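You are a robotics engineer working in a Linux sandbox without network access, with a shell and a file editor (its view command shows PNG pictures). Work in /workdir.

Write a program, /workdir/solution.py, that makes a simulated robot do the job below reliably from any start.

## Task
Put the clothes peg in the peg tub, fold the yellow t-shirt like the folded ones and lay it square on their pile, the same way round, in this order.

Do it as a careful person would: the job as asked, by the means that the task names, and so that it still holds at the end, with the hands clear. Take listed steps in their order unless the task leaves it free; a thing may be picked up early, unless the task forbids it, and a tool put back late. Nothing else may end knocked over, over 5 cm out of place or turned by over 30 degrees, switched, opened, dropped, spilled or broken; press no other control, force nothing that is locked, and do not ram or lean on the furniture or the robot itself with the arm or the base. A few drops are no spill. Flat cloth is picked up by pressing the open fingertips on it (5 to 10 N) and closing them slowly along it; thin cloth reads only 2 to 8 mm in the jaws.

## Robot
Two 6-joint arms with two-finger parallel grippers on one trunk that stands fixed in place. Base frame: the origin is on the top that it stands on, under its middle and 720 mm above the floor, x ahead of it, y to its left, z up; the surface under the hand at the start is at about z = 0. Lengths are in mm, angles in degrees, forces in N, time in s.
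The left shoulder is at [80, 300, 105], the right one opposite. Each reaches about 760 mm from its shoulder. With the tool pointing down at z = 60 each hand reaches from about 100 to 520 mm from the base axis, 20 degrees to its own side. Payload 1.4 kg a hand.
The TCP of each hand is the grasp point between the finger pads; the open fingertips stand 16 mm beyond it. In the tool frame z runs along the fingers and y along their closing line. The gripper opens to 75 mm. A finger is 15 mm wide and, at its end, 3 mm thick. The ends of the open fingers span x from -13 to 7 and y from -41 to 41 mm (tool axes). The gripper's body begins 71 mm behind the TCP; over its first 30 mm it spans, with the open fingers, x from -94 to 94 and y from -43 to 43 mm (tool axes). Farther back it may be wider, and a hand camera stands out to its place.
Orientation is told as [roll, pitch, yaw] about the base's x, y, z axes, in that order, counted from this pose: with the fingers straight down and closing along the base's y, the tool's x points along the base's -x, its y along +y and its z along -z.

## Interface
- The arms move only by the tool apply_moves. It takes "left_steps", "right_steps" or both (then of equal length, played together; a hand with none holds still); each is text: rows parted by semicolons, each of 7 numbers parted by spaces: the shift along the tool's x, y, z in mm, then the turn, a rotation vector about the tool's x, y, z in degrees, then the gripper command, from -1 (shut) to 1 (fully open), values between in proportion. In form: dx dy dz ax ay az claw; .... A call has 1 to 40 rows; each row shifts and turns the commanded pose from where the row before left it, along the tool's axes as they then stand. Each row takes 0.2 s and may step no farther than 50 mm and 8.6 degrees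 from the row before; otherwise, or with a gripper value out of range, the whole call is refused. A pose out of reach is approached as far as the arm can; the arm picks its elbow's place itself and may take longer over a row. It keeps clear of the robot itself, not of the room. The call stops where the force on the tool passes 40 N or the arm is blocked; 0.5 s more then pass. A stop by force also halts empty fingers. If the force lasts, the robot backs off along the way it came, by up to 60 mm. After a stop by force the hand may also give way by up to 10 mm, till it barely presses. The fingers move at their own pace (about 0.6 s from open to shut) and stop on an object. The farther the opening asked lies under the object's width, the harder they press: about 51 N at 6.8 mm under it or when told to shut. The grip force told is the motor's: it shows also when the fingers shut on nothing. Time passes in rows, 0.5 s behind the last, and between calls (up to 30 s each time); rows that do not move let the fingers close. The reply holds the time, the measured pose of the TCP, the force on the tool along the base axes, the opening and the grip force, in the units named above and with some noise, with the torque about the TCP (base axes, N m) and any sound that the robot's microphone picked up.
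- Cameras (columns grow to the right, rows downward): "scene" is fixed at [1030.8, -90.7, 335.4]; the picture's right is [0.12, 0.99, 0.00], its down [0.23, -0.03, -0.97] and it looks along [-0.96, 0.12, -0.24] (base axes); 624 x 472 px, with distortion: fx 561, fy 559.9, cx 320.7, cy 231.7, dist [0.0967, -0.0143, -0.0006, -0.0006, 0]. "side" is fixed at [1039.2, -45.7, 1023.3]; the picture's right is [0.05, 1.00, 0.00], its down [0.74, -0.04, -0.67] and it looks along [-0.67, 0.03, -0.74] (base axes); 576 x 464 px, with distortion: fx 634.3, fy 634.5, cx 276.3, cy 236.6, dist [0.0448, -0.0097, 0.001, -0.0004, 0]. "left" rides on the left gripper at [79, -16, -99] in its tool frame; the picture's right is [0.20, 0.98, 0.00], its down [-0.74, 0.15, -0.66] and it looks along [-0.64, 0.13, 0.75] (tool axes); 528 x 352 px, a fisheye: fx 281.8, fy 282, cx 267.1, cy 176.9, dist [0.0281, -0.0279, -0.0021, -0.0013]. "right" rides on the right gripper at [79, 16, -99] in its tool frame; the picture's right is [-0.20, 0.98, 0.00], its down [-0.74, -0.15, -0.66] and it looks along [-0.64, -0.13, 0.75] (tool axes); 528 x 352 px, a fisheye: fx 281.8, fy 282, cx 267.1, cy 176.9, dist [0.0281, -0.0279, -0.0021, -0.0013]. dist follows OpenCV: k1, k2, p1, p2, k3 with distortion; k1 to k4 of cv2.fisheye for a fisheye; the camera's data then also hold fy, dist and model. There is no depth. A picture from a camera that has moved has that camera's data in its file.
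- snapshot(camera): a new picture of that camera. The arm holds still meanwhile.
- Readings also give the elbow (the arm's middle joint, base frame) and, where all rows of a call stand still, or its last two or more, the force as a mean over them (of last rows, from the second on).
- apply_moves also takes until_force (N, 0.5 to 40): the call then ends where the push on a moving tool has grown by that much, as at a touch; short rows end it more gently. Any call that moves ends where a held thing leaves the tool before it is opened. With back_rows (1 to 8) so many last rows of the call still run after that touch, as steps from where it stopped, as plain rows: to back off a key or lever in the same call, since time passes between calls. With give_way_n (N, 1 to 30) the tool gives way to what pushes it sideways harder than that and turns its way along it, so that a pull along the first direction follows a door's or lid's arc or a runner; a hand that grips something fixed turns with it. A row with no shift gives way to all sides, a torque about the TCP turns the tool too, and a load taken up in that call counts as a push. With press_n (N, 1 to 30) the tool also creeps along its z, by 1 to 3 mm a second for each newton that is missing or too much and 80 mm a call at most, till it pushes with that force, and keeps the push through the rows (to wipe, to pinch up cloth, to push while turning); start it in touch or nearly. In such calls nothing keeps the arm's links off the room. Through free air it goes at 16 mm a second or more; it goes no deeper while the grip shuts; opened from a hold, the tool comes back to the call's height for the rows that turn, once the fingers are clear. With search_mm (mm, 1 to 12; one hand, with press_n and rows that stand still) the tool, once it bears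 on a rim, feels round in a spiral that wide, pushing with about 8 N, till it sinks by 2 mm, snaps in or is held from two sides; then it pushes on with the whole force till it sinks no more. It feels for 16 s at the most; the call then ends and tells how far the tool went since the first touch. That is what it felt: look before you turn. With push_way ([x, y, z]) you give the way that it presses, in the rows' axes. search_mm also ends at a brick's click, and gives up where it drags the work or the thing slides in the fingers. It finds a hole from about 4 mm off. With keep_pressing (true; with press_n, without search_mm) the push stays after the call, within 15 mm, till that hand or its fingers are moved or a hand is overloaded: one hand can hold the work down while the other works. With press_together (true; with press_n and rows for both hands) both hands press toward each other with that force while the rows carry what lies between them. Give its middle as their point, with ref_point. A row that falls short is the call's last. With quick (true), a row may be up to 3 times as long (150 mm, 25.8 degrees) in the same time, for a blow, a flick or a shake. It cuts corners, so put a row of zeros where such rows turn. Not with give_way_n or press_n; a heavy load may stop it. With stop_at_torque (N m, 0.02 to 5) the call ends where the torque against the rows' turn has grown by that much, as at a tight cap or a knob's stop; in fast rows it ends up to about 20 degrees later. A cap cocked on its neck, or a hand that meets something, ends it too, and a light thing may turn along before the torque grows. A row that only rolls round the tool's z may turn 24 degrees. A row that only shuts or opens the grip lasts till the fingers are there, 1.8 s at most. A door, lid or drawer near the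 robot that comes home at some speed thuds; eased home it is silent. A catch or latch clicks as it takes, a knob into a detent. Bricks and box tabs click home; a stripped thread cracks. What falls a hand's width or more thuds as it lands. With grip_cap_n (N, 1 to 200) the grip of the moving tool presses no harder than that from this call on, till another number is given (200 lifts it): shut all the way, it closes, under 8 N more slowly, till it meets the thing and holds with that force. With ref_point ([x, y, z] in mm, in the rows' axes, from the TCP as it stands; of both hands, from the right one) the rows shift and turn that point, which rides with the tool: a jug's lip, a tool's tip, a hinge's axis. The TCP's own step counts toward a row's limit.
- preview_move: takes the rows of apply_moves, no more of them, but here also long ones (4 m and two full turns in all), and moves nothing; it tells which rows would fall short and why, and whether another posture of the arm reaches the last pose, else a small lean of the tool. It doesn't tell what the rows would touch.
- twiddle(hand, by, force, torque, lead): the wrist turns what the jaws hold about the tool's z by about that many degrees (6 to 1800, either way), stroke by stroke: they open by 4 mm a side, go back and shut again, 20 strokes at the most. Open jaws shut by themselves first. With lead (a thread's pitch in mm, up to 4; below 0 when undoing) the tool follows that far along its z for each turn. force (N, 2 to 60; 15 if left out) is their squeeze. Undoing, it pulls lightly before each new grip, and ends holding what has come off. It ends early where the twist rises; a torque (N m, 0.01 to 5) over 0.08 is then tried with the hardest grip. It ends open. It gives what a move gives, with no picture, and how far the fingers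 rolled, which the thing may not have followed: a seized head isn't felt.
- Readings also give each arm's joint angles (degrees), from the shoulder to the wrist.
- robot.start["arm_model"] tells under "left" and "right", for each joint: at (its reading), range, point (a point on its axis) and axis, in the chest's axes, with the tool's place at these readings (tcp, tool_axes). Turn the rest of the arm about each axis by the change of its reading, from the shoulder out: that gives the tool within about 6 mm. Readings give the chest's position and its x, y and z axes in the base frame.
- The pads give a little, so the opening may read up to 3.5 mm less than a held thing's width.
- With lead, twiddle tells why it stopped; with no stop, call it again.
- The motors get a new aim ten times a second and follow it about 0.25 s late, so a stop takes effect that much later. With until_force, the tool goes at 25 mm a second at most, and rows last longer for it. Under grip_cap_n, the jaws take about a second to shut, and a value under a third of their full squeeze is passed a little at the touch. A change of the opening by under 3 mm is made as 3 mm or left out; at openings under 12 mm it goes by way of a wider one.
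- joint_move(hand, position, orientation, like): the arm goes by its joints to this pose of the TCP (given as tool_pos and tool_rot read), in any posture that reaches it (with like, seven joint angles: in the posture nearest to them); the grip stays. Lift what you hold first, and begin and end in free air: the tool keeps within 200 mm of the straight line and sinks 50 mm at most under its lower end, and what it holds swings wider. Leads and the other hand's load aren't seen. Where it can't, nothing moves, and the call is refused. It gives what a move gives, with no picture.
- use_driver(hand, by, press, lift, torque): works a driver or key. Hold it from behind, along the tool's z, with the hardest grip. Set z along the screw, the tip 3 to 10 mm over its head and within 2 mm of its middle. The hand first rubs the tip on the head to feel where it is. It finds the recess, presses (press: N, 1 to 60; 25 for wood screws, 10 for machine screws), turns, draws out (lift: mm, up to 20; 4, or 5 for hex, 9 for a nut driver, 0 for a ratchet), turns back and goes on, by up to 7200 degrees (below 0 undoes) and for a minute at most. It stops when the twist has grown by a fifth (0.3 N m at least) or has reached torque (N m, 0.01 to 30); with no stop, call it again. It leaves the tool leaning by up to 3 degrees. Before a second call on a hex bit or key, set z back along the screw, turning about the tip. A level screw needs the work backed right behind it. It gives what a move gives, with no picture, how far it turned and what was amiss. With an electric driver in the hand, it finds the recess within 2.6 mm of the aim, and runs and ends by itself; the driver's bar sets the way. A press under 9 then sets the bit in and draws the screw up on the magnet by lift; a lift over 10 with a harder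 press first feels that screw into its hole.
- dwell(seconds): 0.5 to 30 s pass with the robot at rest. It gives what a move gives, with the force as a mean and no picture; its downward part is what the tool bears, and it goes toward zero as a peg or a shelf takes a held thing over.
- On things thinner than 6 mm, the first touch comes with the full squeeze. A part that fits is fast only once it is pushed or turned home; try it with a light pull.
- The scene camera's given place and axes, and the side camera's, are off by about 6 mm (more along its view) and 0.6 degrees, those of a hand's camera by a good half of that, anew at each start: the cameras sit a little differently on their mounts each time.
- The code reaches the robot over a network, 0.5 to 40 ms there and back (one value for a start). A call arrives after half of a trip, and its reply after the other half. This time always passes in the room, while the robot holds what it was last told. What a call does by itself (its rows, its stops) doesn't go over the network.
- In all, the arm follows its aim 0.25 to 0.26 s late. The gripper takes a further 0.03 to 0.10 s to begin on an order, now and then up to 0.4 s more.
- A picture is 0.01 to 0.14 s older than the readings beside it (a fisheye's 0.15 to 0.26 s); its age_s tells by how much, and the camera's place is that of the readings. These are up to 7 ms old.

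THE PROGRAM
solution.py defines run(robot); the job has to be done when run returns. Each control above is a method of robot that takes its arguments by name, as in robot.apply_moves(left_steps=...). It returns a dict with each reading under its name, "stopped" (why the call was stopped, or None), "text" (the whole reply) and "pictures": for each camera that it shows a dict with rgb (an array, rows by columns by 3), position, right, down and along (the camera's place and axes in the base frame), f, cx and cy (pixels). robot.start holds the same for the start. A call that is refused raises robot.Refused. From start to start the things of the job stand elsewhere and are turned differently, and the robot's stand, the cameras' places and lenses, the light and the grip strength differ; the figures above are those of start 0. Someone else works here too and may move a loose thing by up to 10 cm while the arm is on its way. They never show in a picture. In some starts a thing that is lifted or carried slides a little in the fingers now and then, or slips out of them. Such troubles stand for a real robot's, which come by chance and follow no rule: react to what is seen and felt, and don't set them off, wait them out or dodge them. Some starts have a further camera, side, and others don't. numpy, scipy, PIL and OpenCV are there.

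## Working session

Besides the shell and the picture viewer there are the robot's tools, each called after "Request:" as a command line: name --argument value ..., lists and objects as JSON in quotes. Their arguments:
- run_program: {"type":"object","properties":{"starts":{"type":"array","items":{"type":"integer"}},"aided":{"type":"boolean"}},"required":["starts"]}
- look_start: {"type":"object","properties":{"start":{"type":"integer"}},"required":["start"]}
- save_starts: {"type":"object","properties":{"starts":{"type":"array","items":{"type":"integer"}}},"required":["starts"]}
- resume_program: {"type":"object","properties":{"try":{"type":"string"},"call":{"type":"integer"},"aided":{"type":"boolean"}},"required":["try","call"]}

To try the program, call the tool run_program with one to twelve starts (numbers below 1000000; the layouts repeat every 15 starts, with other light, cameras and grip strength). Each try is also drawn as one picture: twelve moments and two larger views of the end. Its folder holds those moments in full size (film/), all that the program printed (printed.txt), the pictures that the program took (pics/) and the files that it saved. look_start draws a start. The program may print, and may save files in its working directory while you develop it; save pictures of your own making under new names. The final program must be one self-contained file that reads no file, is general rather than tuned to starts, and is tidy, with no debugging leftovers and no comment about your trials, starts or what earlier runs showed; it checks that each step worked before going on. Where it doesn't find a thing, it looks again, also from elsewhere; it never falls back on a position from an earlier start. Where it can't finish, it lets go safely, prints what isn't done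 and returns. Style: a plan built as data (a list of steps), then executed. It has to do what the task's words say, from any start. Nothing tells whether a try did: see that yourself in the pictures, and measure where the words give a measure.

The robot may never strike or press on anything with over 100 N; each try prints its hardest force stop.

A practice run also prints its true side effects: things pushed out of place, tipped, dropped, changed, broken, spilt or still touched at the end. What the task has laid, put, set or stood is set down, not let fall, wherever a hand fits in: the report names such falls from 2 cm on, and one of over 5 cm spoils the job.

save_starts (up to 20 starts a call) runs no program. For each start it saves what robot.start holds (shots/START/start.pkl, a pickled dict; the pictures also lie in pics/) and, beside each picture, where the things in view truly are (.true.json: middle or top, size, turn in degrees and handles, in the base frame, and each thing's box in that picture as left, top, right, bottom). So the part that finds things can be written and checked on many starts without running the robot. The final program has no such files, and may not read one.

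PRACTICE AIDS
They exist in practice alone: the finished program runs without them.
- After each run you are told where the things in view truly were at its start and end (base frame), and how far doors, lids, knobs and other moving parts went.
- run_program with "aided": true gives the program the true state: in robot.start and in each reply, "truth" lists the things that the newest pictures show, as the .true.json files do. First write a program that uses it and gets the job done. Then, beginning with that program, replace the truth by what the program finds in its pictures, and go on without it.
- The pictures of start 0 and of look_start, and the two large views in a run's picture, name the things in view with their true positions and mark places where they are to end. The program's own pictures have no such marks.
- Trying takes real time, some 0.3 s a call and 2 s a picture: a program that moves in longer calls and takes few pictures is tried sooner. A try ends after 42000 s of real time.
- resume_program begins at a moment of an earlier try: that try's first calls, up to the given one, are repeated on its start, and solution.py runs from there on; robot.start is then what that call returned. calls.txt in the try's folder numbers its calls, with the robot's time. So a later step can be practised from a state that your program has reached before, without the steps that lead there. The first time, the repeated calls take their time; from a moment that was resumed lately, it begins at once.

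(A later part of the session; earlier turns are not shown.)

```bash
cd /workdir; cat dev/src/g_spread.py; cat dev/src/e_shirt.py
```

```text
# ---------------------------------------------------------------- spreading the shirt

HELD_AT = 25.0  # from the hem to where a nip at its corner holds
ALOFT = 295.0, 420.0  # where the shirt is held up by two ends: along the bed, and how high
MOST_LAYS = 45
COLUMN = 146.0  # how far the fingertips keep from the axis of their arm's column
CREASE, HEM_CREASE = 94.0, 105.0  # from the middle line to where the sleeves and the hem's corners are folded in


def front(job, y=0.0):
    """The x of the table's front edge."""
    return np.interp(y, *job.table.corners()[1:3].T[::-1])


def table_end(job, frame, across=0.0):
    """How far along a frame the table reaches."""
    x, y = frame.point(0, across)
    return (front(job, y) - x) / unit(frame.heading)[0]


def pile_edge(job):
    """The y at which the pile begins."""
    return job.pile.corners()[:, 1].min()


def other(hand):
    return HANDS[1 - HANDS.index(hand)]


def cramped(job, xy):
    """By how much the tub, the pile, the robot's columns and the table's edge leave too little room for a nip at some points."""
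    to_arms = np.min([np.linalg.norm(xy - arm.base, axis=1) for arm in job.hands.arms.values()], 0)
    return np.maximum([45 - job.clearance(xy), COLUMN + 14 - to_arms, COLUMN + 24 - np.linalg.norm(xy, axis=1),
                       xy[:, 0] + 25 - front(job, xy[:, 1])], 0).sum(0)


def corner_nip(job, hand, cloth, corner, depth=38.0, thick=3.0):
    corner = cloth.rim[(np.linalg.norm(cloth.rim - corner, axis=1) + 10 * cramped(job, cloth.rim)).argmin()]
    inward = bearing(cloth.around(corner, 55) - corner)
    return Nip(corner, inward, handy(job, hand, corner, inward + 90, 180), depth, thick)


def take_up(job, **nips):
    """Nips the shirt and lifts it a little."""
    hands, stances = job.hands, job.nip(**nips)
    job.go(**{hand: [hands.aloft(hand, hands.tip(hand), 120, stances[hand][0])] for hand in nips}, holding=nips, **BRISK)


def fetch_corner(job, hand, cloth, corner):
    """One hand draws a corner to where the other one reaches it."""
    hands, goal = job.hands, np.array([min(390, front(job) - 70), -SIDE[hand] * 60])
    take_up(job, **{hand: corner_nip(job, hand, cloth, corner)})
    path = (goal + [-30, SIDE[hand] * 110], 170), (goal, 20)
    job.go(**{hand: [hands.aloft(hand, xy, z, hands.heading(hand)) for xy, z in path]}, holding=[hand], **BRISK)
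    job.let_go([hand], away=(0, -20), opening=45)
    cloth = job.cloth()
    tips = cloth.tips()
    return cloth, tips[np.linalg.norm(tips - goal, axis=1).argmin()]


def take_far_end(job, holder):
    """One hand draws the shirt out into a band; the other one takes the band's end."""
    hands, side, taker = job.hands, SIDE[holder], other(holder)
    x, first = min(310, front(job) - 140), min(-side * 130, pile_edge(job) - 110)
    last = min(290, pile_edge(job)) if side > 0 else first - 390
    path = (first + side * 70, 380), (first, 590), (first + side * 80, 520), (last, 600 - 0.9 * abs(last - first))
    job.go(**{holder: [hands.aloft(holder, (x, y), z, -side * 30) for y, z in path]}, holding=[holder], **BRISK)
    pictures = []
    for y in first + side * np.array([50, 220]):
        pictures.append(job.view(taker, np.array([x, y, 0]), 380, (0, -side * 50)))
        if patches(coloured(pictures, YELLOW, 3.0, job.pile)[0], 15000):
            break
    band = Cloth(pictures, job.table, job.pile)
    take_up(job, **{taker: corner_nip(job, taker, band, band.outermost(-side * 115), 30)})


def level_pair(job, frame, along, z, span, turned=0.0):
    """Waypoints for both hands abreast; a hand that passes its arm's column keeps clear of it."""
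    pair = []
    for hand, side in SIDE.items():
        ahead, beside = frame.local(job.hands.arms[hand].base) - [along, 0]
        out = min(span / 2, side * beside - np.sqrt(COLUMN ** 2 - ahead ** 2)) if abs(ahead) < COLUMN else span / 2
        pair.append(job.hands.aloft(hand, frame.point(along, side * out), z, frame.heading - side * turned))
    return pair


def stretch(job, frame, along, z, turned, step, give):
    """Draws the hands apart till the cloth holds them back; gives the span at which it is just taut."""
    hands = job.hands
    span = min(norm(hands.tip("left") - hands.tip("right")), 440)
    job.go_both([level_pair(job, frame, 330, 320, span - 20, turned), level_pair(job, frame, along, z, span - 10, turned)],
                holding=HANDS, **BRISK)
    for span in np.r_[span + step:640:step]:
        job.go_both([level_pair(job, frame, along, z, span, turned)], holding=HANDS, touching=True, speed=150)
        got = norm(hands.tip("left") - hands.tip("right"))
        if span - got > give:
            break
    return got - give / 3


def brink(job, frame):
    """How far along a frame the shirt hangs clear of the table."""
    return min(500, table_end(job, frame) + 20)


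def draw_on(job, frame, span, length, end, far, turns, dragged):
    """Hangs the shirt beyond the table's front edge and draws it on, till the hands are at `end` along the frame.

    Its lower end, `length` under the hands, is dragged some way and comes to lie at `far`."""
    start = brink(job, frame)
    alongs = np.linspace(start - 100, end, 7)
    path = [(start, length + 55), (start, start + length - far - dragged),
            *zip(alongs, np.maximum(alongs + length - far - (dragged - 25) * np.linspace(0.8, 0, 7), 14)), (end, 14)]
    job.go_both([level_pair(job, frame, along, z, span, np.interp(along, [end + 85, start], turns[::-1])) for along, z in path],
                holding=HANDS, quick=True, speed=220)


def ends_frame(job):
    """The line on which a shirt that is held by two ends clears the pile."""
    return replace(BED, middle=BED.point(0, min(25, pile_edge(job) - 305)))


def span_of_ends(job):
    return stretch(job, ends_frame(job), *ALOFT, 0, 30, 26)


def lay_by_ends(job, span, holder):
    """Lays down the shirt that hangs by two ends; if these lie too close together, `holder` takes another one first.

    All that hangs is drawn out on the table; what the table is too short for comes to lie in waves by the hands."""
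    frame, base = ends_frame(job), job.hands.arms["left"].base
    if span < 460:
        job.go(**{holder: [Way(opening=OPEN), Way(), Way(joints=ASIDE)]}, **FAST)
        take_far_end(job, other(holder))
        span = span_of_ends(job)
    length = hanging_length(Picture(job.hands.robot.snapshot(camera="scene")["pictures"]["scene"]), frame, *ALOFT)
    beside_base = min(abs(base[1] - span / 2 - side * frame.middle[1]) for side in (1, -1))
    far, clear = table_end(job, frame) - 85, base[0] - BED.middle[0] + np.sqrt(max(185 ** 2 - beside_base ** 2, 0))
    draw_on(job, frame, span, length, max(min(clear, far + 200 - length), 15), far, (0, 0), 50)
    job.let_go(away=(-5, 5), opening=36)
    return "ends"


def lay_by_corner(job, holder, nip):
    """One hand takes a corner, the other one the end that then trails."""
    job.go(**{other(holder): [Way(joints=ASIDE)]}, **FAST)
    take_up(job, **{holder: nip})
    take_far_end(job, holder)
    return lay_by_ends(job, span_of_ends(job), holder)


def lay_from_heap(job, cloth, misses):
    """Takes the shirt by a corner on the right, another one after each miss."""
    corner = cloth.outermost(-90 + (0, -40, 40)[misses % 3], 1)
    if job.hands.arms["right"].radius(corner) > 540:
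        cloth, corner = fetch_corner(job, "left", cloth, corner)
    return lay_by_corner(job, "right", corner_nip(job, "right", cloth, corner, *((38, 3), (52, 12))[misses % 2]))


def turn_over(job, cloth):
    """The right hand draws its sleeve over to the left, where the left hand takes it."""
    job.go(left=[Way(joints=ASIDE)], **FAST)
    take_up(job, right=corner_nip(job, "right", cloth, cloth.outermost(-90, 1)))
    x, path = min(310, front(job) - 140), ((-150, 380), (-170, 570), (-120, 380), (10, 130), (140, 20))
    job.go(right=[job.hands.aloft("right", (x, y), z, 30) for y, z in path], holding=["right"], **BRISK)
    job.let_go(["right"], opening=45)
    cloth = job.cloth()
    return lay_by_corner(job, "left", corner_nip(job, "left", cloth, cloth.outermost(90, 1)))


def take_corners(job, cloth, corners):
    """Both hands take a corner each; gives the hand that has the second one."""
    takers = HANDS if corners[0][1] > corners[1][1] else HANDS[::-1]
    take_up(job, **{hand: corner_nip(job, hand, cloth, corners[takers.index(hand)], 34) for hand in HANDS})
    return takers[1]


def lay_by_corners(job, holder):
    """Lays down the shirt that hangs by two corners; their span tells whether they are the hem's."""
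    span = span_of_ends(job)
    return lay_by_hem(job) if 285 < span < 365 else lay_by_ends(job, span, holder)


def lay_by_hem(job):
    """Lays down the shirt that hangs by its hem, with the collar away from the robot, and folds the corners in."""
    hands, length = job.hands, LENGTH + 10 - HELD_AT
    span = stretch(job, BED, brink(job, BED), length + 50, 95, 15, 15)
    if span > 360:
        return lay_by_ends(job, span_of_ends(job), "left")
    tuck = np.clip(length - 10 - table_end(job, BED), 0, 23)  # keeps the neck in sight on a short table
    draw_on(job, BED, span, length, 15, 15 + length - tuck, (95, 150), 110)
    job.shirt, job.slack = replace(BED, middle=(hands.tip("left") + hands.tip("right"))[:2] / 2 - [HELD_AT, 0]), 0.0
    for hand in HANDS:
        turn_in_corner(job, hand, span / 2)
    return "hem"


def turn_in_corner(job, hand, out):
    """A hand takes the corner that it holds over the crease, slantwise, so as not to pull at the sleeve."""
    frame, radius, side = job.shirt, out - HEM_CREASE, SIDE[hand]

    def at(angle, z, beyond=0.0, **more):
        share = angle / 180
        xy = frame.point(HELD_AT + 18 * share, side * (HEM_CREASE + radius * unit(angle)[0] - beyond))
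        tool = swung(swung(tool_axes(-side * (150 + 25 * share)), -side * 90, 25 * share), 180, 15 * share)
        return Way(at_height(xy, z), turn_z(frame.heading) @ tool, **more)

    job.go(**{hand: [at(45, 12 + 0.55 * radius), at(90, 12 + 0.85 * radius), at(135, 16 + 0.55 * radius), at(180, 22)]},
           holding=[hand], speed=150)
    job.go(**{hand: [at(180, 20, opening=24), at(180, 24, 8), at(180, 85, 5), way((240, side * 190), 190, -side * 120)]}, **BRISK)


def follow(job, cloth):
    """Brings the shirt's frame up to date by its neck, where that shows about where it should."""
    frame, collar, misfit = cloth.collar(job.shirt)
    if misfit < 3 and -38 < collar - LENGTH < 28 + job.slack / 2:
        job.shirt = replace(frame, middle=frame.point(collar - LENGTH, 0))


def lies_spread(job, cloth):
    """Whether the shirt lies straight, with its back up, at its full length and width, and with both shoulders out."""
    job.shirt = replace(job.shirt, heading=1.3 * bearing(cloth.middle - job.shirt.middle))
    follow(job, cloth)
    frame = job.shirt
    return cloth.face > 0 and abs(frame.heading) < 8.5 and all(
        side * frame.local(cloth.crossing(frame.point(along, 0), frame.heading + side * 90))[1] > 135
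        for along in (min(LENGTH - 70, table_end(job, frame) - 15), LENGTH - 140, LENGTH - 210) for side in (1, -1))


def partners(cloth, otherwise):
    """After a lay by two ends: one of them and a loose corner, which most likely are both the hem's or both the sleeves'.

    A free corner of the hem shows as a point with a straight edge to the nearer end. A free sleeve
    is slim and lies far from the other one, which makes the fuller end. With `otherwise` it gives the less likely pair."""
    ends = [cloth.outermost(toward, 1) for toward in (-100, 100)]
    line = replace(BED, middle=np.mean(ends, 0), heading=bearing(ends[1] - ends[0]) - 90)
    tips = [tip for tip in cloth.tips() if line.local(tip)[0] > 55 and min(norm(tip - end) for end in ends) > 90]
    if not tips:
        return None
    point = max(tips, key=lambda tip: line.local(tip)[0])
    near, far = sorted(ends, key=lambda end: norm(end - point))
    crooked = np.abs(sample(cloth.depth, np.linspace(point, 0.3 * point + 0.7 * near, 15))).mean()
    like_hem = 230 < norm(near - point) < min(340, norm(far - point) - 40) and crooked < 24 and cloth.filling(point, 100) < 0.31
    if like_hem != otherwise:
        return point, near

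    def like_sleeves(pair):
        tip, end = pair
        return norm(tip - end) + 0.7 * line.local(tip)[0] + 800 * cloth.filling(end, 110) - 700 * cloth.filling(tip, 100)

    return max(product(tips, ends), key=like_sleeves)


def next_lay(job, cloth, lays, misses):
    """Takes the shirt up in the way that suits how it lies, and lays it down; tells by what it was held."""
    hem, corners = cloth.hem(), None
    if hem and misses < 2:
        take_corners(job, cloth, hem.point(0, np.array([-0.5, 0.5]) * hem.size[1]))
        return lay_by_hem(job)
    if lays[-1] == "hem" and cloth.face < 0 and not misses:
        return turn_over(job, cloth)
    if lays[-1] == "hem" and cloth.face > 0:
        corners = [cloth.outermost(toward, 1) for toward in (70, -70)]
    elif lays[-1] == "ends":
        corners = partners(cloth, otherwise=lays[-3:] == ["ends"] * 3 and len(lays) % 2 == 0)
    if corners and misses < 2:
        return lay_by_corners(job, take_corners(job, cloth, corners))
    return lay_from_heap(job, cloth, misses)


def spread_shirt(job):
    """A lay by two ends frees the hem; a lay by the hem spreads the rest."""
    lays, misses, before = ["heap"], 0, None
    while job.lays < MOST_LAYS:
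        cloth = job.cloth()
        if misses and (cloth.mask ^ before).sum() > 0.25 * before.sum():
            lays.append("heap")
        if lays[-1] == "hem" and not misses and lies_spread(job, cloth):
            return
        job.lays += 1
        try:
            lays.append(next_lay(job, cloth, lays, misses))
            misses = 0
        except Trouble as trouble:
            print(f"The t-shirt is taken up anew: {trouble}.")
            misses, before = misses + 1, cloth.mask
            job.recover()
    raise Trouble("the t-shirt doesn't lie spread out")


# ---------------------------------------------------------------- seeing the shirt

LENGTH, HALF_WIDTH = 483.0, 174.0
BADGE = np.array([22.0, -6.0])  # where the round print lies on a folded shirt
# Where a sleeve is taken hold of: along the shirt from its hem, and out from its middle line.
SLEEVE = np.array([[250, 180], [290, 215], [330, 228], [370, 228]], float)
# The top edge: out from the middle line, and how far it there lies under the collar's tips.
NECK = np.array([[0, 24, 40, 54, 66, 120], [10, 8, 4, 0, 9, 32]])


def silhouettes(pictures, table, pile, z):
    """The large yellow patches on the table beside the pile, and where the pictures show no yellow."""
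    shown, bare = coloured(pictures, YELLOW, z, beside=pile)
    near = np.abs(table.local(GRID)[..., 1]) < table.size[1] / 2
    return patches(cv2.morphologyEx(np.uint8(shown & near), cv2.MORPH_OPEN, disc(3)), 8000), bare


def find_badge(cloth, blue):
    """The middle of the round print on a shirt's front, if it shows."""
    prints = patches(cv2.morphologyEx(np.uint8(cloth & blue), cv2.MORPH_CLOSE, disc(6)), 1200)
    return GRID[prints[0]].mean(0) if prints else None


def hanging_length(picture, frame, along, z):
    """How far the shirt hangs down from a height, across a frame; its usual length unless a picture shows it from the front."""
    facing = abs(wrap(bearing(picture.position[:2] - frame.point(along, 0)) - frame.heading)) < 55
    across, down = np.meshgrid(np.r_[-230:231:CELL], np.r_[0:z:CELL])
    pixels = np.float32(picture.project(np.dstack([frame.point(along, across), z - down])))
    yellow = cv2.remap(yellowness(picture.rgb), pixels, None, cv2.INTER_LINEAR)
    found = patches(cv2.morphologyEx(np.uint8(yellow > max(YELLOW[1], 0.6 * np.percentile(yellow, 90))), cv2.MORPH_OPEN, disc(5)), 15000)
    return np.clip(down[found[0]].max(), 220, 410) if found and facing else 345.0


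class Cloth:
    """The shirt's silhouette on the table."""

    def __init__(self, pictures, table, pile, z=3.0, near=None):
        found, bare = silhouettes(pictures, table, pile, z)
        if not found:
            raise Trouble("the t-shirt isn't to be seen")
        self.picture, self.level = pictures[0], z
        self.mask = found[0] if near is None else min(found, key=lambda patch: norm(GRID[patch].mean(0) - near))
        self.middle, self.badge = GRID[self.mask].mean(0), find_badge(self.mask, bare)
        self.face = 1 if self.badge is None else -1  # 1 where the back is up
        self.depth = ndimage.gaussian_filter(
            CELL * (ndimage.distance_transform_edt(self.mask) - ndimage.distance_transform_edt(~self.mask)), 1.0)
        cells = max(cv2.findContours(np.uint8(self.mask), cv2.RETR_EXTERNAL, cv2.CHAIN_APPROX_NONE)[0], key=len)[:, 0, ::-1]
        self.rim = cells * CELL + CORNER

    def around(self, xy, radius):
        """The middle of the cloth within a radius."""
        points = GRID[self.mask]
        return points[np.linalg.norm(points - xy, axis=1) < radius].mean(0)

    def filling(self, xy, radius):
        """The share of a disc that the cloth covers."""
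        return (np.linalg.norm(GRID[self.mask] - xy, axis=1) < radius).sum() * CELL ** 2 / (np.pi * radius ** 2)

    def outermost(self, toward, slack=12.0):
        """The corner, or the middle of the edge, that lies farthest toward a bearing."""
        reach = self.rim @ unit(toward)
        near = np.linalg.norm(self.rim - self.rim[reach.argmax()], axis=1) < 110
        chosen = self.rim[near & (reach > reach.max() - slack)]
        return chosen[np.abs((chosen - chosen.mean(0)) @ unit(toward + 90)).argmin()]

    def tips(self):
        """The points where the silhouette sticks out."""
        filling = sample(ndimage.gaussian_filter(np.float32(self.mask), 22 / CELL), self.rim)
        return self.rim[(filling == ndimage.minimum_filter1d(filling, 31, mode="wrap")) & (filling < 0.4)]

    def crossing(self, start, toward, reach=400):
        """Where a line from a point on the cloth leaves it."""
        line = start + np.r_[0:reach:1.0][:, None] * unit(toward)
        return line[np.argmax(np.r_[sample(self.depth, line)[:-1] < 0, True])]

    def rectangle(self, heading):
        """The rectangle that most of the rim follows."""
        rough = Box.round(self.rim).facing(heading)
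        fit = optimize.least_squares(lambda p: Box(p[:2], p[2], p[3:]).outside(self.rim),
                                     np.r_[rough.middle, rough.heading, rough.size], loss="soft_l1", f_scale=4).x
        return Box(fit[:2], fit[2], fit[3:])

    def puckers(self, heading):
        """How strongly dark lines show between the print and the collar; the edge of a shadow doesn't count."""
        along, across = np.moveaxis(Box(self.badge, heading, np.zeros(2)).local(GRID), -1, 0)
        inner = np.float32(self.depth > 8)
        light = np.log(from_above(self.picture, sum(channels(self.picture.rgb)), self.level)[0] + 30)
        light = inner * cv2.GaussianBlur(inner * light, (0, 0), 1.4) / (cv2.GaussianBlur(inner, (0, 0), 1.4) + 1e-6)
        dark = cv2.morphologyEx(light, cv2.MORPH_BLACKHAT, disc(5))
        return 1000 * np.sqrt(np.average(dark ** 2, weights=(inner + 1e-6) * (np.abs(along + 76) < 38) * (np.abs(across) < 60)))

    def hem(self):
        """A straight edge as long as the hem, with square corners: a frame at its middle, headed into the cloth."""
        found = []
        for first, second in permutations(self.tips(), 2):
            width = norm(second - first)
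            hem = Box((first + second) / 2, wrap(bearing(second - first) - 90), np.array([0, width]))
            edge = np.r_[hem.point(0, np.linspace(-0.5, 0.5, 12) * width), hem.point(np.r_[20:90:15], width / 2),
                         hem.point(np.r_[20:90:15], -width / 2)]
            off = np.abs(sample(self.depth, edge)).mean()
            if 280 < width < 385 and off < 14 and sample(self.depth, hem.point(50, 0)) > 25 and unit(hem.heading)[0] < -0.9:
                found.append((off, hem))
        return min(found, key=lambda item: item[0])[1] if found else None

    def collar(self, frame):
        """Turns a frame at the hem toward the neck; gives it, how far off the collar is, and the neck's misfit."""
        found = [(frame, 0.0, np.inf)]
        for heading in frame.heading + np.r_[-12:12.1:0.25]:
            turned = replace(frame, heading=heading)
            along, across = turned.local(self.rim).T
            near = (along > 300) & (np.abs(across) < 85)
            if near.sum() > 60:
                tops = along[near] + np.interp(np.abs(across[near]), *NECK)
                slope = np.clip(np.polyfit(across[near], tops, 1)[0], -0.08, 0.08)
                found.append((turned, tops.mean(), np.std(tops - slope * across[near])))
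        return min(found, key=lambda item: item[2])
```

```bash
cd /workdir; cat dev/x2.py dev/x1.py dev/x7.py dev/mk.py; ls runs/080_start250; cat runs/080_start250/log.txt | cut -c1-220 | tail -120
```

```text
SNAP=()
def print(*a): say('P:',*[str(x)[:130] for x in a])
def slabs(): return ' '.join(f"{I(THINGS[k]['centre'][:2])}{THINGS[k]['yaw']-90:.0f}" for k in sorted(THINGS) if k.startswith('folded'))
_pp=push_pile
def push_pile(job,w,p,*g):
    a=job.pile; say('PUSH',I(a.middle),round(a.heading),'->',I(p.middle),round(p.heading)); _pp(job,w,p,*g)
_sp=see_pile
def see_pile(job):
    try: return _sp(job)
    finally: p=job.pile; say('SEEN',I(p.middle),round(p.heading),'true',slabs())
_fp=find_pack
def find_pack(job):
    c,p=_fp(job); o=p.outside(c.rim); t=THINGS['yellow t-shirt']
    if sys._getframe(1).f_code.co_name!='take_pack':
        say('pack',I(p.middle),round(p.heading),I(p.size),'out',I([o.min(),o.max()]),'badge',c.badge is not None and I(p.local(c.badge)),'under',round(job.under),'own',I(p.local(np.array(t['own_corners']))),'top',t['top_z'],'wide',round(np.ptp(p.local(c.rim)[:,1])),'puck',c.badge is not None and round(float(c.puckers(p.heading)),1),'neck',I(p.local(np.array(t['neck']))))
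    return c,p
def peek(job): find_pack(job)
_tp=top_of_pile
def top_of_pile(job):
    c=_tp(job); p=job.pile; o=p.local(c.rim); r=c.rectangle(p.heading)
    info=('rim',I(o.min(0)),I(o.max(0)),'out',round(p.outside(c.rim).max()),'rect',I(p.local(r.middle)),round(r.heading-p.heading),I(r.size),'badge',c.badge is not None and I(p.local(c.badge)),'puck',c.badge is not None and round(float(c.puckers(p.heading)),1))
    if sys._getframe(1).f_code.co_name=='check_pile':
        s=THINGS['folded yellow t-shirt2']; f=Box(np.array(s['centre'][:2]),s['yaw']-90,np.array([244,215.])); t=THINGS['yellow t-shirt']
        say('ONPILE',*info,'was',I(job.print_at),'|true',I(f.local(np.array(t['corners']))),'neck',I(f.local(np.array(t['neck']))),'top',t['top_z'],'slab',I(job.pile.local(f.middle)),round(f.heading-job.pile.heading))
    else: say('TOP',*info)
    return c
def checked(job): attempt(job,check_pile)
_snap=snap
def snap(hands):
    hands.robot.snapshot(camera='scene'); s=THINGS['folded yellow t-shirt2']; f=Box(np.array(s['centre'][:2]),s['yaw']-90,np.array([244,215.])); t=THINGS['yellow t-shirt']; c=np.array(t['corners']+[t['neck']])
    say('   in pile',I(np.c_[f.local(c),c[:,2]]),'tips',I([f.local(hands.tip(h)) for h in HANDS]))
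def scene(job):
    job.hands.robot.snapshot(camera='scene'); t=THINGS['yellow t-shirt']; s=THINGS['folded yellow t-shirt2']; f=Box(np.array(s['centre'][:2]),s['yaw']-90,np.array([244,215.]))
    say('scene',I(f.local(np.array(t['corners']))),'neck',I(f.local(np.array(t['neck']))),'top',t['top_z'],slabs(),'home',I(job.pile_home.middle),round(job.pile_home.heading))
def fix(job): job.pile_top=job.pile.top
BUDGET=7500
def late():
    if time.time()-T0>BUDGET: raise SystemError('enough')
_nl=next_lay
def next_lay(job,c,laid,k):
    h=c.hem(); say('fit',{'heap':None}.get(laid[-1],laid[-1]),'face',c.face,'hem',h and (I(h.middle),round(h.heading),round(h.size[1]))); late()
    save_state(job,'lay')
    return _nl(job,c,laid,k)
_fo=follow
def follow(job,c):
    f,l,m=c.collar(job.shirt); b=job.shirt; _fo(job,c); ok=job.shirt is not b; o=job.shirt.local(c.rim); say(f'neck {f.heading:.1f}deg {l:.0f} sd{m:.1f}',int(ok),f'fr{b.heading:.1f}','w',I([o[:,1].min(),o[:,1].max()]),'foot',round(o[:,0].min())); return ok
_st=stretch
def stretch(job,*a):
    s=_st(job,*a); say('span',round(s)); return s
_at=attempt
def attempt(job,action):
    say('==',action.__name__); ok=_at(job,action); save_state(job,action.__name__)
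    if action.__name__=='check_pile': job.hands.robot.snapshot(camera='scene'); job.view('right',at_height(job.pile.middle,job.pile.top),110,(60,-300),opening=0)
    return ok
def whole(job):
    try: say(execute(job,PLAN))
    except SystemError: say('ENOUGH')
    say(execute(job,TIDY_UP))
    if job.pile_home: top_of_pile(job); scene(job)

_hl=hanging_length
def hanging_length(p,frame,along,z):
    d=_hl(p,frame,along,z); t=THINGS['yellow t-shirt']; say('hang',round(d),'true',round(z-min(c[2] for c in t['own_corners']+[t['neck']])),'box',round(z-(2*t['centre'][2]-t['top_z'])))
    cv2.imwrite(f'hang_{NCALL[0]:03d}.jpg',p.rgb[...,::-1]); return d
_pa=partners
def partners(c,otherwise):
    r=_pa(c,otherwise); t=THINGS['yellow t-shirt']; T=np.array(t['own_corners']+[t['neck']])[:,:2]
    say('pair',int(otherwise),r and ''.join(f"{'hHsSn'[np.linalg.norm(T-x,axis=1).argmin()]}{int(np.linalg.norm(T-x,axis=1).min())}" for x in r)); return r
_dc=draw_collar_in
def draw_collar_in(job):
    global DRAW_AT
    v=(int(job.hands.robot.start['left_tool_pos'][0]*10)+job.packs)%2
    DRAW_AT=((LENGTH-30,32),(285,0))[v]; say('P: variant',v); _dc(job)
for s in PLAN:
    if s.action is _dc: s.action=draw_collar_in
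BUDGET=6500
# usage: mk.py exp.py[,more.py] "step1 step2 ..." [run_dir_name step_name]
import sys,glob,base64,zlib
src=''.join(open(f).read() for f in sorted(glob.glob('/workdir/dev/src/*.py')))
src+=open('/workdir/dev/dbg.py').read()+open('/workdir/dev/harness.py').read()
for f in sys.argv[1].split(','): src+=open('/workdir/dev/'+f).read()
if len(sys.argv)>3:
    f=sorted(glob.glob(f'/workdir/runs/{sys.argv[3]}/state_*_{sys.argv[4]}.pkl'))[int(sys.argv[5]) if len(sys.argv)>5 else -1]
    src+=f"\nRESUME={base64.b64encode(zlib.compress(open(f,'rb').read())).decode()!r}\n"
    print('resume',sys.argv[3],'call',int(f.split('state_')[1].split('_')[0]))
src+=f"\ndef run(robot): play(robot,[{','.join(sys.argv[2].split())}])\n"
open('/workdir/solution.py','w').write(src)
compile(src,'s','exec')
calls.txt
film
film.png
hang_088.jpg
hang_337.jpg
log.txt
pics
printed.txt
rec.pkl
solution.py
state_025_look_round.pkl
state_030_find_the_pile.pkl
state_052_put_peg_in_tub.pkl
state_063_make_room.pkl
state_063_make_way.pkl
state_066_lay.pkl
state_093_lay.pkl
state_111_spread_shirt.pkl
state_134_fold_sides.pkl
state_143_draw_collar_in.pkl
state_153_fold_in_half.pkl
state_156_check_pack.pkl
state_183_bring_pile.pkl
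state_196_take_pack.pkl
state_199_check_pack.pkl
state_202_bring_pile.pkl
state_215_take_pack.pkl
state_218_check_pack.pkl
state_221_bring_pile.pkl
state_234_take_pack.pkl
state_239_check_pack.pkl
state_251_make_way.pkl
state_254_lay.pkl
state_271_lay.pkl
state_295_lay.pkl
state_361_put_pile_back.pkl
state_374_put_tub_back.pkl
state_375_clear_hands.pkl
state_379_whole.pkl
[256 5425s 348+1.6] nip |r [331,-96,77]e[1,2,1] h0 t4 lv4 F[-2,-1,0] op52.0
[257 5432s 348+0.7] nip |r [331,-97,41]e[1,1,1] h0 t4 lv4 F[3,2,2] op52.0
[258 5454s 349+0.7] nip |r [330,-99,17]e[0,-1,0] h0 t3 lv3 F[2,1,1] op52.0
[259 5514s 351+2.0] nip |r [329,-81,-4]e[-1,-7,-2] h0 t2 lv2 F[-3,-4,6] op0.0
[260 5552s 352+1.4] nip |r [329,-86,34]e[0,0,-3] h-0 t3 lv3 F[0,1,-2] op52.0
[261 5575s 353+0.8] nip |r [332,-85,22]e[2,1,6] h0 t3 lv3 F[5,4,2] op52.0
[262 5635s 355+1.9] nip |r [328,-67,-1]e[-2,-5,3] h0 t4 lv4 F[-4,-4,8] op0.0
[263 5678s 356+1.4] nip |r [329,-75,32]e[-1,-1,-4] h-0 t3 lv3 F[-5,-2,-2] op51.7
[264 5684s 357+0.7] nip |r [331,-74,23]e[1,0,7] h0 t4 lv3 F[5,4,2] op51.7
[265 5732s 359+2.0] nip |r [329,-55,-2]e[-1,-5,6] h0 t3 lv3 F[-4,-7,9] op0.0
[266 5772s 360+1.3] nip |r [328,-60,33]e[-2,2,-3] h0 t4 lv4 F[6,5,1] op52.0
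P: The t-shirt is taken up anew: the right hand caught no cloth.
[267 5778s 362+1.2] recover |l [271,479,377]e[-2,3,1] h39 t59 lv-2 F[1,-1,-2] op74.9
[268 5780s 363+1.5] recover |r [326,-60,145]e[-2,0,-5] h1 t10 lv8 F[-7,-5,-5] op52.0
[269 5781s 365+1.8] overlook |l [341,190,330] h97 t63 lv-35 F[-1,-1,0] op74.9 |r [338,-200,327] h-100 t60 lv34 F[2,-1,1] op74.9 T [[171,-30,6],[189,50,16],[283,85,7],[311,21,8],[152,-7,8]]
fit None face -1 hem None
[272 5785s 367+1.9] lay_by_corner |l [273,475,371] h39 t58 lv-1 F[2,-1,-4] op74.9
[273 5788s 370+2.8] nip |r [178,-84,82]e[-1,0,1] h148 t11 lv-11 F[0,0,3] op66.0
[274 5789s 370+0.8] nip |r [177,-85,44]e[-2,-1,0] h148 t10 lv-10 F[1,1,1] op66.0
[275 5790s 371+0.7] nip |r [178,-83,22]e[-1,1,1] h148 t10 lv-10 F[0,0,4] op66.0
[276 5838s 373+1.9] nip |r [198,-58,0]e[3,-1,1] h148 t10 lv-10 F[-2,-2,9] op6.5
[277 5873s 374+1.2] take_up |r [196,-58,118]e[-2,0,-2] h148 t12 lv-12 F[-3,-3,-4] op6.0
[278 6003s 378+4.1] take_far_end |r [297,-261,247]e[0,-1,-2] h27 t33 lv-11 F[3,2,5] op6.0
[279 6042s 380+1.8] view |l [285,140,230] h96 t31 lv-4 F[1,0,0] op74.9 T [[310,-240,237],[239,-264,8],[342,-194,17],[288,-245,73],[295,-237,216]]
[281 6071s 381+1.2] view |l [301,-26,223] h67 t30 lv-7 F[-3,1,-2] op74.9 T [[310,-240,237],[239,-264,8],[342,-194,17],[288,-245,73],[295,-237,216]]
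[286 6168s 386+4.5] nip left hand out of reach, approached as far as the arm can: row 1 (row 1: the arm would meet the other arm; short by 14.0 mm and 18.0 degrees) |l [285,-130,150]e[6,31,69] h-96 t22 lv4 F[2,-3,1] op43
P: The t-shirt is taken up anew: a move was cut short (out of reach).
[290 6226s 389+3.0] recover right hand out of reach, approached as far as the arm can: row 1 (row 1: the arm would meet the other arm; short by 31.0 mm and 16.0 degrees) |r [297,-261,247]e[0,-61,202] h27 t33 lv-11 F[1,1,
[291 6246s 390+1.2] recover |l [285,-130,150]e[0,0,0] h-96 t22 lv4 F[0,-1,1] op43.9
[292 6293s 392+1.5] recover the left forearm leant on something, up to 11 N |r [298,-268,246]e[1,-7,0] h25 t33 lv-12 F[2,-3,1] op45.2
[293 6314s 394+2.4] overlook the left forearm leant on something, up to 10 N |l [341,189,328] h97 t63 lv-35 F[-1,-3,-3] op74.9 |r [333,-196,329] h-99 t61 lv35 F[1,0,0] op74.9 T [[179,-308,8],[240,-262,2],[340,-193,17],[2
fit None face 1 hem None
[296 6318s 396+2.1] lay_by_corner |l [272,473,374] h39 t58 lv-2 F[-1,0,-8] op74.9
[297 6320s 398+2.3] nip |r [374,-201,78]e[-1,2,2] h107 t3 lv3 F[2,1,3] op52.0
[298 6332s 399+0.9] nip |r [372,-202,42]e[-3,1,3] h107 t3 lv3 F[-6,-2,-1] op52.0
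[299 6357s 400+0.7] nip |r [374,-202,16]e[0,1,-1] h107 t3 lv3 F[1,1,2] op52.0
[300 6451s 402+2.5] nip |r [360,-207,2]e[9,3,4] h107 t2 lv2 F[3,0,9] op5.2
[301 6496s 404+1.1] take_up |r [359,-204,116]e[-2,3,-4] h107 t12 lv-12 F[2,-1,0] op5.2
[302 6644s 408+4.6] take_far_end |r [298,-257,247]e[1,3,-2] h27 t33 lv-11 F[4,3,5] op4.7
[303 6698s 410+1.7] view |l [289,139,229] h97 t31 lv-4 F[0,0,2] op74.9 T [[272,-140,2],[355,-272,51],[325,-254,225],[193,-171,1],[357,-228,48]]
[305 6735s 411+1.3] view |l [306,-33,224] h67 t31 lv-7 F[-1,1,-2] op74.9 T [[272,-140,2],[355,-272,51],[324,-254,225],[193,-171,1],[357,-228,48]]
[307 6821s 414+2.8] nip |l [183,-142,81]e[-3,2,3] h-142 t8 lv4 F[0,3,0] op43.9
[308 6842s 415+0.8] nip |l [184,-144,40]e[-2,1,0] h-142 t8 lv4 F[3,-12,1] op43.9
[309 6864s 416+0.7] nip |l [185,-143,17]e[0,1,0] h-142 t9 lv4 F[3,-12,0] op43.9
[310 6940s 418+2.3] nip |l [196,-157,-6]e[-2,3,-5] h-142 t8 lv2 F[-1,3,4] op2.9
[311 6989s 419+1.5] take_up |l [196,-156,116]e[0,1,-4] h-142 t12 lv11 F[-3,10,-6] op2.9
[312 7058s 422+2.4] stretch |l [354,118,418]e[4,1,-2] h-18 t66 lv-29 F[-3,0,-9] op2.6 |r [352,-69,416]e[2,-1,-4] h20 t65 lv35 F[-2,-2,-8] op4.7 T [[369,27,76],[389,-110,210],[375,-73,389],[388,104,446],[407,53,254]]
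[313 7080s 422+0.8] stretch |l [353,137,421]e[3,0,1] h-17 t66 lv-26 F[2,2,5] op2.6 |r [350,-86,416]e[0,1,-4] h20 t66 lv33 F[2,2,5] op4.7 T [[371,31,81],[394,-115,209],[374,-87,389],[386,125,451],[410,50,263]]
[314 7102s 423+0.8] stretch |l [351,151,420]e[1,-1,0] h-16 t66 lv-25 F[1,-1,0] op2.6 |r [350,-100,417]e[0,2,-3] h19 t66 lv31 F[4,2,7] op4.7 T [[371,30,86],[400,-129,210],[374,-100,390],[383,138,452],[408,44,269]]
[315 7122s 424+0.7] stretch |l [352,166,420]e[2,-1,0] h-15 t66 lv-23 F[-1,-2,-5] op2.6 |r [350,-114,418]e[0,4,-2] h18 t66 lv30 F[-2,2,-5] op4.7 T [[367,32,93],[396,-140,211],[374,-113,392],[383,153,455],[397,35,274]]
[316 7141s 425+0.8] stretch |l [351,178,420]e[1,-4,0] h-14 t66 lv-21 F[1,-4,4] op2.6 |r [349,-128,418]e[-1,4,-2] h17 t66 lv28 F[2,2,2] op4.7 T [[358,36,102],[390,-153,211],[373,-126,392],[373,162,458],[391,28,283]]
[317 7159s 426+0.7] stretch |l [348,189,421]e[-2,-8,1] h-13 t67 lv-19 F[0,-3,4] op2.6 |r [349,-140,418]e[-1,7,-2] h17 t66 lv26 F[3,4,7] op4.7 T [[345,41,113],[395,-168,212],[373,-138,393],[362,175,461],[377,25,291]]
[318 7177s 426+0.8] stretch |l [349,199,421]e[-1,-13,1] h-13 t67 lv-17 F[1,-4,0] op2.6 |r [349,-149,419]e[-1,13,-1] h17 t66 lv25 F[2,5,4] op4.9 T [[337,43,124],[396,-173,214],[373,-145,394],[359,185,463],[377,26,298]]
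span 340
[319 7233s 428+2.1] lay_by_ends |r [259,-487,389] h-45 t62 lv5 F[0,2,-5] op74.9
[320 7330s 433+4.4] take_far_end |l [300,289,219]e[3,-1,-3] h-28 t29 lv12 F[2,-2,4] op2.6
[321 7366s 435+1.8] view |r [289,-145,232] h-101 t30 lv6 F[-4,2,-6] op74.9 T [[372,57,17],[319,-38,9],[352,38,13],[328,262,213],[256,190,54]]
[323 7402s 436+1.8] nip |r [230,-6,81]e[2,1,4] h-23 t4 lv4 F[4,4,3] op43.9
[324 7417s 437+0.8] nip |r [228,-7,43]e[0,-1,3] h-23 t4 lv4 F[0,-2,0] op43.9
[325 7432s 438+0.7] nip |r [227,-7,17]e[-1,0,0] h-23 t4 lv4 F[0,-1,1] op43.9
[326 7474s 440+1.8] nip |r [236,8,-3]e[0,-4,-1] h-23 t3 lv3 F[-3,-4,6] op1.8
[327 7501s 441+1.1] take_up |r [234,9,116]e[-2,1,-4] h-23 t12 lv12 F[-2,-1,-3] op1.6
[328 7553s 443+2.0] stretch |l [347,175,416]e[-3,3,-4] h-14 t66 lv-21 F[0,-1,-2] op2.6 |r [350,-122,414]e[0,0,-6] h17 t66 lv28 F[-2,-1,-9] op1.6 T [[392,-12,108],[352,-144,371],[390,-148,236],[386,165,442],[384,42,269]]
[329 7582s 444+0.8] stretch |l [351,192,418]e[1,0,-2] h-12 t66 lv-18 F[2,1,6] op2.6 |r [352,-142,415]e[2,1,-5] h16 t65 lv26 F[-2,1,-6] op1.6 T [[390,-3,115],[353,-160,371],[389,-145,233],[390,183,443],[405,54,282]]
[330 7601s 444+0.8] stretch |l [351,207,418]e[1,0,-2] h-11 t66 lv-16 F[0,-1,-5] op2.6 |r [351,-156,417]e[1,1,-3] h15 t66 lv24 F[0,1,-1] op1.6 T [[396,-5,123],[352,-175,374],[393,-148,235],[390,196,444],[414,61,292]]
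[331 7622s 445+0.9] stretch |l [350,220,420]e[0,-3,0] h-9 t66 lv-14 F[2,0,7] op2.6 |r [350,-172,417]e[0,1,-3] h14 t66 lv22 F[2,3,6] op1.6 T [[390,-5,131],[351,-190,375],[384,-150,232],[389,209,445],[416,65,302]]
[332 7639s 446+0.8] stretch |l [350,236,420]e[0,-1,0] h-8 t66 lv-12 F[2,-3,6] op2.6 |r [350,-186,416]e[0,2,-4] h12 t66 lv20 F[1,1,2] op1.6 T [[392,-2,140],[351,-203,373],[387,-151,230],[388,224,446],[418,79,307]]
[333 7660s 447+0.7] stretch |l [349,249,419]e[-1,-4,-1] h-7 t66 lv-9 F[0,-3,0] op2.6 |r [349,-199,416]e[-1,4,-4] h12 t66 lv18 F[2,2,7] op1.6 T [[389,-1,150],[349,-220,375],[389,-120,173],[390,240,438],[416,119,281]]
[334 7674s 448+0.8] stretch |l [349,262,418]e[-1,-6,-2] h-5 t66 lv-7 F[0,-3,3] op2.6 |r [349,-211,418]e[-1,6,-2] h10 t66 lv15 F[3,1,6] op1.6 T [[389,-1,163],[357,-236,377],[387,-115,180],[389,252,437],[420,112,305]]
[335 7691s 448+0.7] stretch |l [348,272,419]e[-2,-11,-1] h-4 t66 lv-5 F[0,-4,-3] op2.6 |r [348,-223,417]e[-2,10,-3] h10 t66 lv14 F[-2,4,-4] op1.6 T [[387,-2,176],[366,-243,377],[390,-109,187],[388,262,438],[426,117,325]]
[336 7707s 449+0.8] stretch |l [348,281,420]e[-2,-16,0] h-4 t66 lv-3 F[-1,-6,-8] op2.6 |r [348,-232,418]e[-2,15,-2] h9 t66 lv12 F[-3,6,-8] op1.6 T [[393,-3,192],[367,-250,377],[397,-101,197],[388,271,440],[427,122,343]]
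span 505
hang 242 true 226 box 156
[338 7792s 453+4.1] draw_on |l [245,271,20]e[1,-6,6] h0 t2 lv-2 F[-1,0,3] op2.6 |r [247,-221,15]e[3,6,1] h0 t2 lv2 F[0,2,3] op1.6
[339 7818s 454+1.3] let_go |l [241,276,111]e[1,0,1] h0 t2 lv-2 F[-3,-2,-5] op35.6 |r [240,-227,102]e[-2,-1,-3] h0 t2 lv2 F[0,1,-5] op35.6
[340 7824s 456+1.8] overlook |l [343,188,328] h97 t62 lv-34 F[0,0,-1] op74.6 |r [336,-201,323] h-99 t60 lv34 F[1,0,1] op74.6 T [[417,-6,5],[229,-229,2],[420,-120,1],[271,287,13],[335,145,2]]
fit ends face -1 hem None
ENOUGH
== put_pile_back
[343 7828s 458+2.0] top_of_pile |r [255,-493,387] h-45 t61 lv4 F[0,3,-8] op74.6
[344 7830s 461+2.4] view |l [371,451,296] h-93 t37 lv21 F[-1,1,-3] op0.0 T [[417,-6,5],[229,-229,2],[420,-120,1],[271,287,13],[335,145,2]]
TOP rim [-116,-105] [116,103] out 1 rect [0,0] 0 [222,199] badge [21,-8] puck 10.9
SEEN [302,467] -8 true [297,488]-7 [294,483]-5 [297,471]-6
PUSH [302,467] -8 -> [236,646] 32
[346 7832s 462+1.6] push_pile |l [328,320,116]e[4,-6,1] h-98 t18 lv1 F[0,1,3] op74.6 |r [256,-491,389] h-44 t62 lv4 F[0,0,-1] op74.6
[347 7833s 463+0.9] push_pile |l [325,323,66]e[1,-3,1] h-98 t18 lv0 F[1,-1,2] op74.6
[348 7838s 465+1.6] push_pile |l [319,323,-4]e[-5,-3,-3] h-98 t16 lv-2 F[0,-2,10] op74.4
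[349 7856s 470+5.0] push_pile |l [342,558,1]e[0,3,0] h-58 t18 lv0 F[-2,-1,1] op74.6
[350 7857s 471+1.5] push_pile |l [292,599,189]e[3,-2,-1] h-58 t21 lv6 F[0,1,-3] op74.6
[351 7858s 472+0.8] top_of_pile |r [256,-491,390] h-44 t62 lv4 F[-2,-2,-4] op74.6
[352 7859s 473+1.1] view |l [305,659,287] h-63 t35 lv21 F[-4,-5,-7] op0.0 T [[417,-6,5],[229,-229,2],[420,-120,1],[271,287,13],[335,145,2]]
TOP rim [-91,-112] [149,100] out 34 rect [30,-8] -7 [222,200] badge [51,-18] puck 13.5
SEEN [266,654] 25 true [252,665]27 [252,660]28 [260,654]27
PUSH [266,654] 25 -> [182,625] -3
[354 7862s 475+2.2] push_pile |l [446,714,121]e[4,4,6] h26 t32 lv4 F[-7,-8,-5] op74.6 |r [256,-491,390] h-44 t62 lv4 F[-1,-1,0] op74.6
[355 7863s 476+0.9] push_pile |l [442,711,65]e[0,0,0] h25 t28 lv2 F[4,5,2] op74.6
[356 7865s 478+1.7] push_pile |l [439,706,-4]e[-4,-5,-3] h26 t21 lv-0 F[-8,-9,5] op74.6
[357 7873s 482+3.8] push_pile |l [323,592,1]e[-1,-2,-1] h-2 t18 lv0 F[-10,-7,0] op74.6
[358 7874s 483+1.5] push_pile |l [254,611,189]e[1,2,-1] h-0 t21 lv21 F[0,-2,-2] op74.6
[359 7875s 484+0.7] top_of_pile |r [256,-490,390] h-44 t62 lv4 F[-1,-1,-1] op74.6
[360 7876s 485+1.4] view |l [249,647,284] h-57 t35 lv20 F[0,0,-2] op0.0 T [[417,-6,5],[229,-229,2],[420,-120,1],[271,287,13],[335,145,2]]
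TOP rim [-129,-114] [103,103] out 15 rect [-11,-3] 6 [220,199] badge [11,-8] puck 12.9
SEEN [170,620] 4 true [162,630]6 [160,625]6 [164,621]5
== put_tub_back
[362 7879s 487+2.0] view |r [363,-338,130] h-101 t21 lv6 F[2,-2,2] op74.6 T [[417,-6,5],[229,-229,2],[420,-120,1],[271,287,13],[335,145,2]]
[364 7881s 489+1.2] hover |r [433,-304,124]e[5,8,-1] h-93 t4 lv4 F[-6,1,-3] op35.6
[366 7883s 490+1.0] carry_tub |r [430,-308,77]e[2,3,2] h-94 t0 lv0 F[-8,2,-3] op35.6
[367 7884s 491+1.2] carry_tub |r [428,-312,30]e[-1,-1,2] h-94 t0 lv0 F[7,-1,2] op35.6
[368 7886s 493+2.1] carry_tub |r [427,-313,29] h-94 t0 lv-0 F[2,0,3] op2.9
[369 7909s 495+2.2] carry_tub |r [271,-173,42]e[2,1,0] h-56 t0 lv0 F[3,0,1] op2.6
[370 7918s 496+0.7] carry_tub |r [268,-174,32]e[-1,0,5] h-56 t0 lv-0 F[-1,1,3] op2.6
[371 7928s 498+2.2] carry_tub |r [270,-172,130]e[1,2,0] h-56 t0 lv0 F[-1,0,-2] op74.9
[372 7929s 499+1.1] view |r [223,-242,126] h-83 t21 lv6 F[3,-3,3] op74.9 T [[416,-13,5],[138,-156,1],[413,-127,1],[272,288,13],[340,144,2]]
== clear_hands
[375 7933s 502+2.5] clear_hands |l [341,193,326] h97 t62 lv-34 F[-2,-3,-3] op74.9 |r [334,-200,326] h-100 t61 lv34 F[4,-3,5] op74.9
[]
[376 7934s 503+1.6] top_of_pile |r [251,-488,391] h-45 t62 lv4 F[-2,1,-7] op74.9
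[377 7936s 506+2.3] view |l [236,640,287] h-57 t36 lv21 F[-1,-1,-2] op0.0 T [[416,-13,5],[138,-156,1],[413,-127,1],[272,288,13],[340,144,2]]
TOP rim [-114,-103] [115,104] out 1 rect [1,1] 0 [220,199] badge [22,-7] puck 14.2
scene [[-105,-772],[175,-776],[88,-344],[15,-351]] neck [134,-491] top 50.0 [162,630]6 [160,625]6 [164,621]5 home [184,627] -5
```

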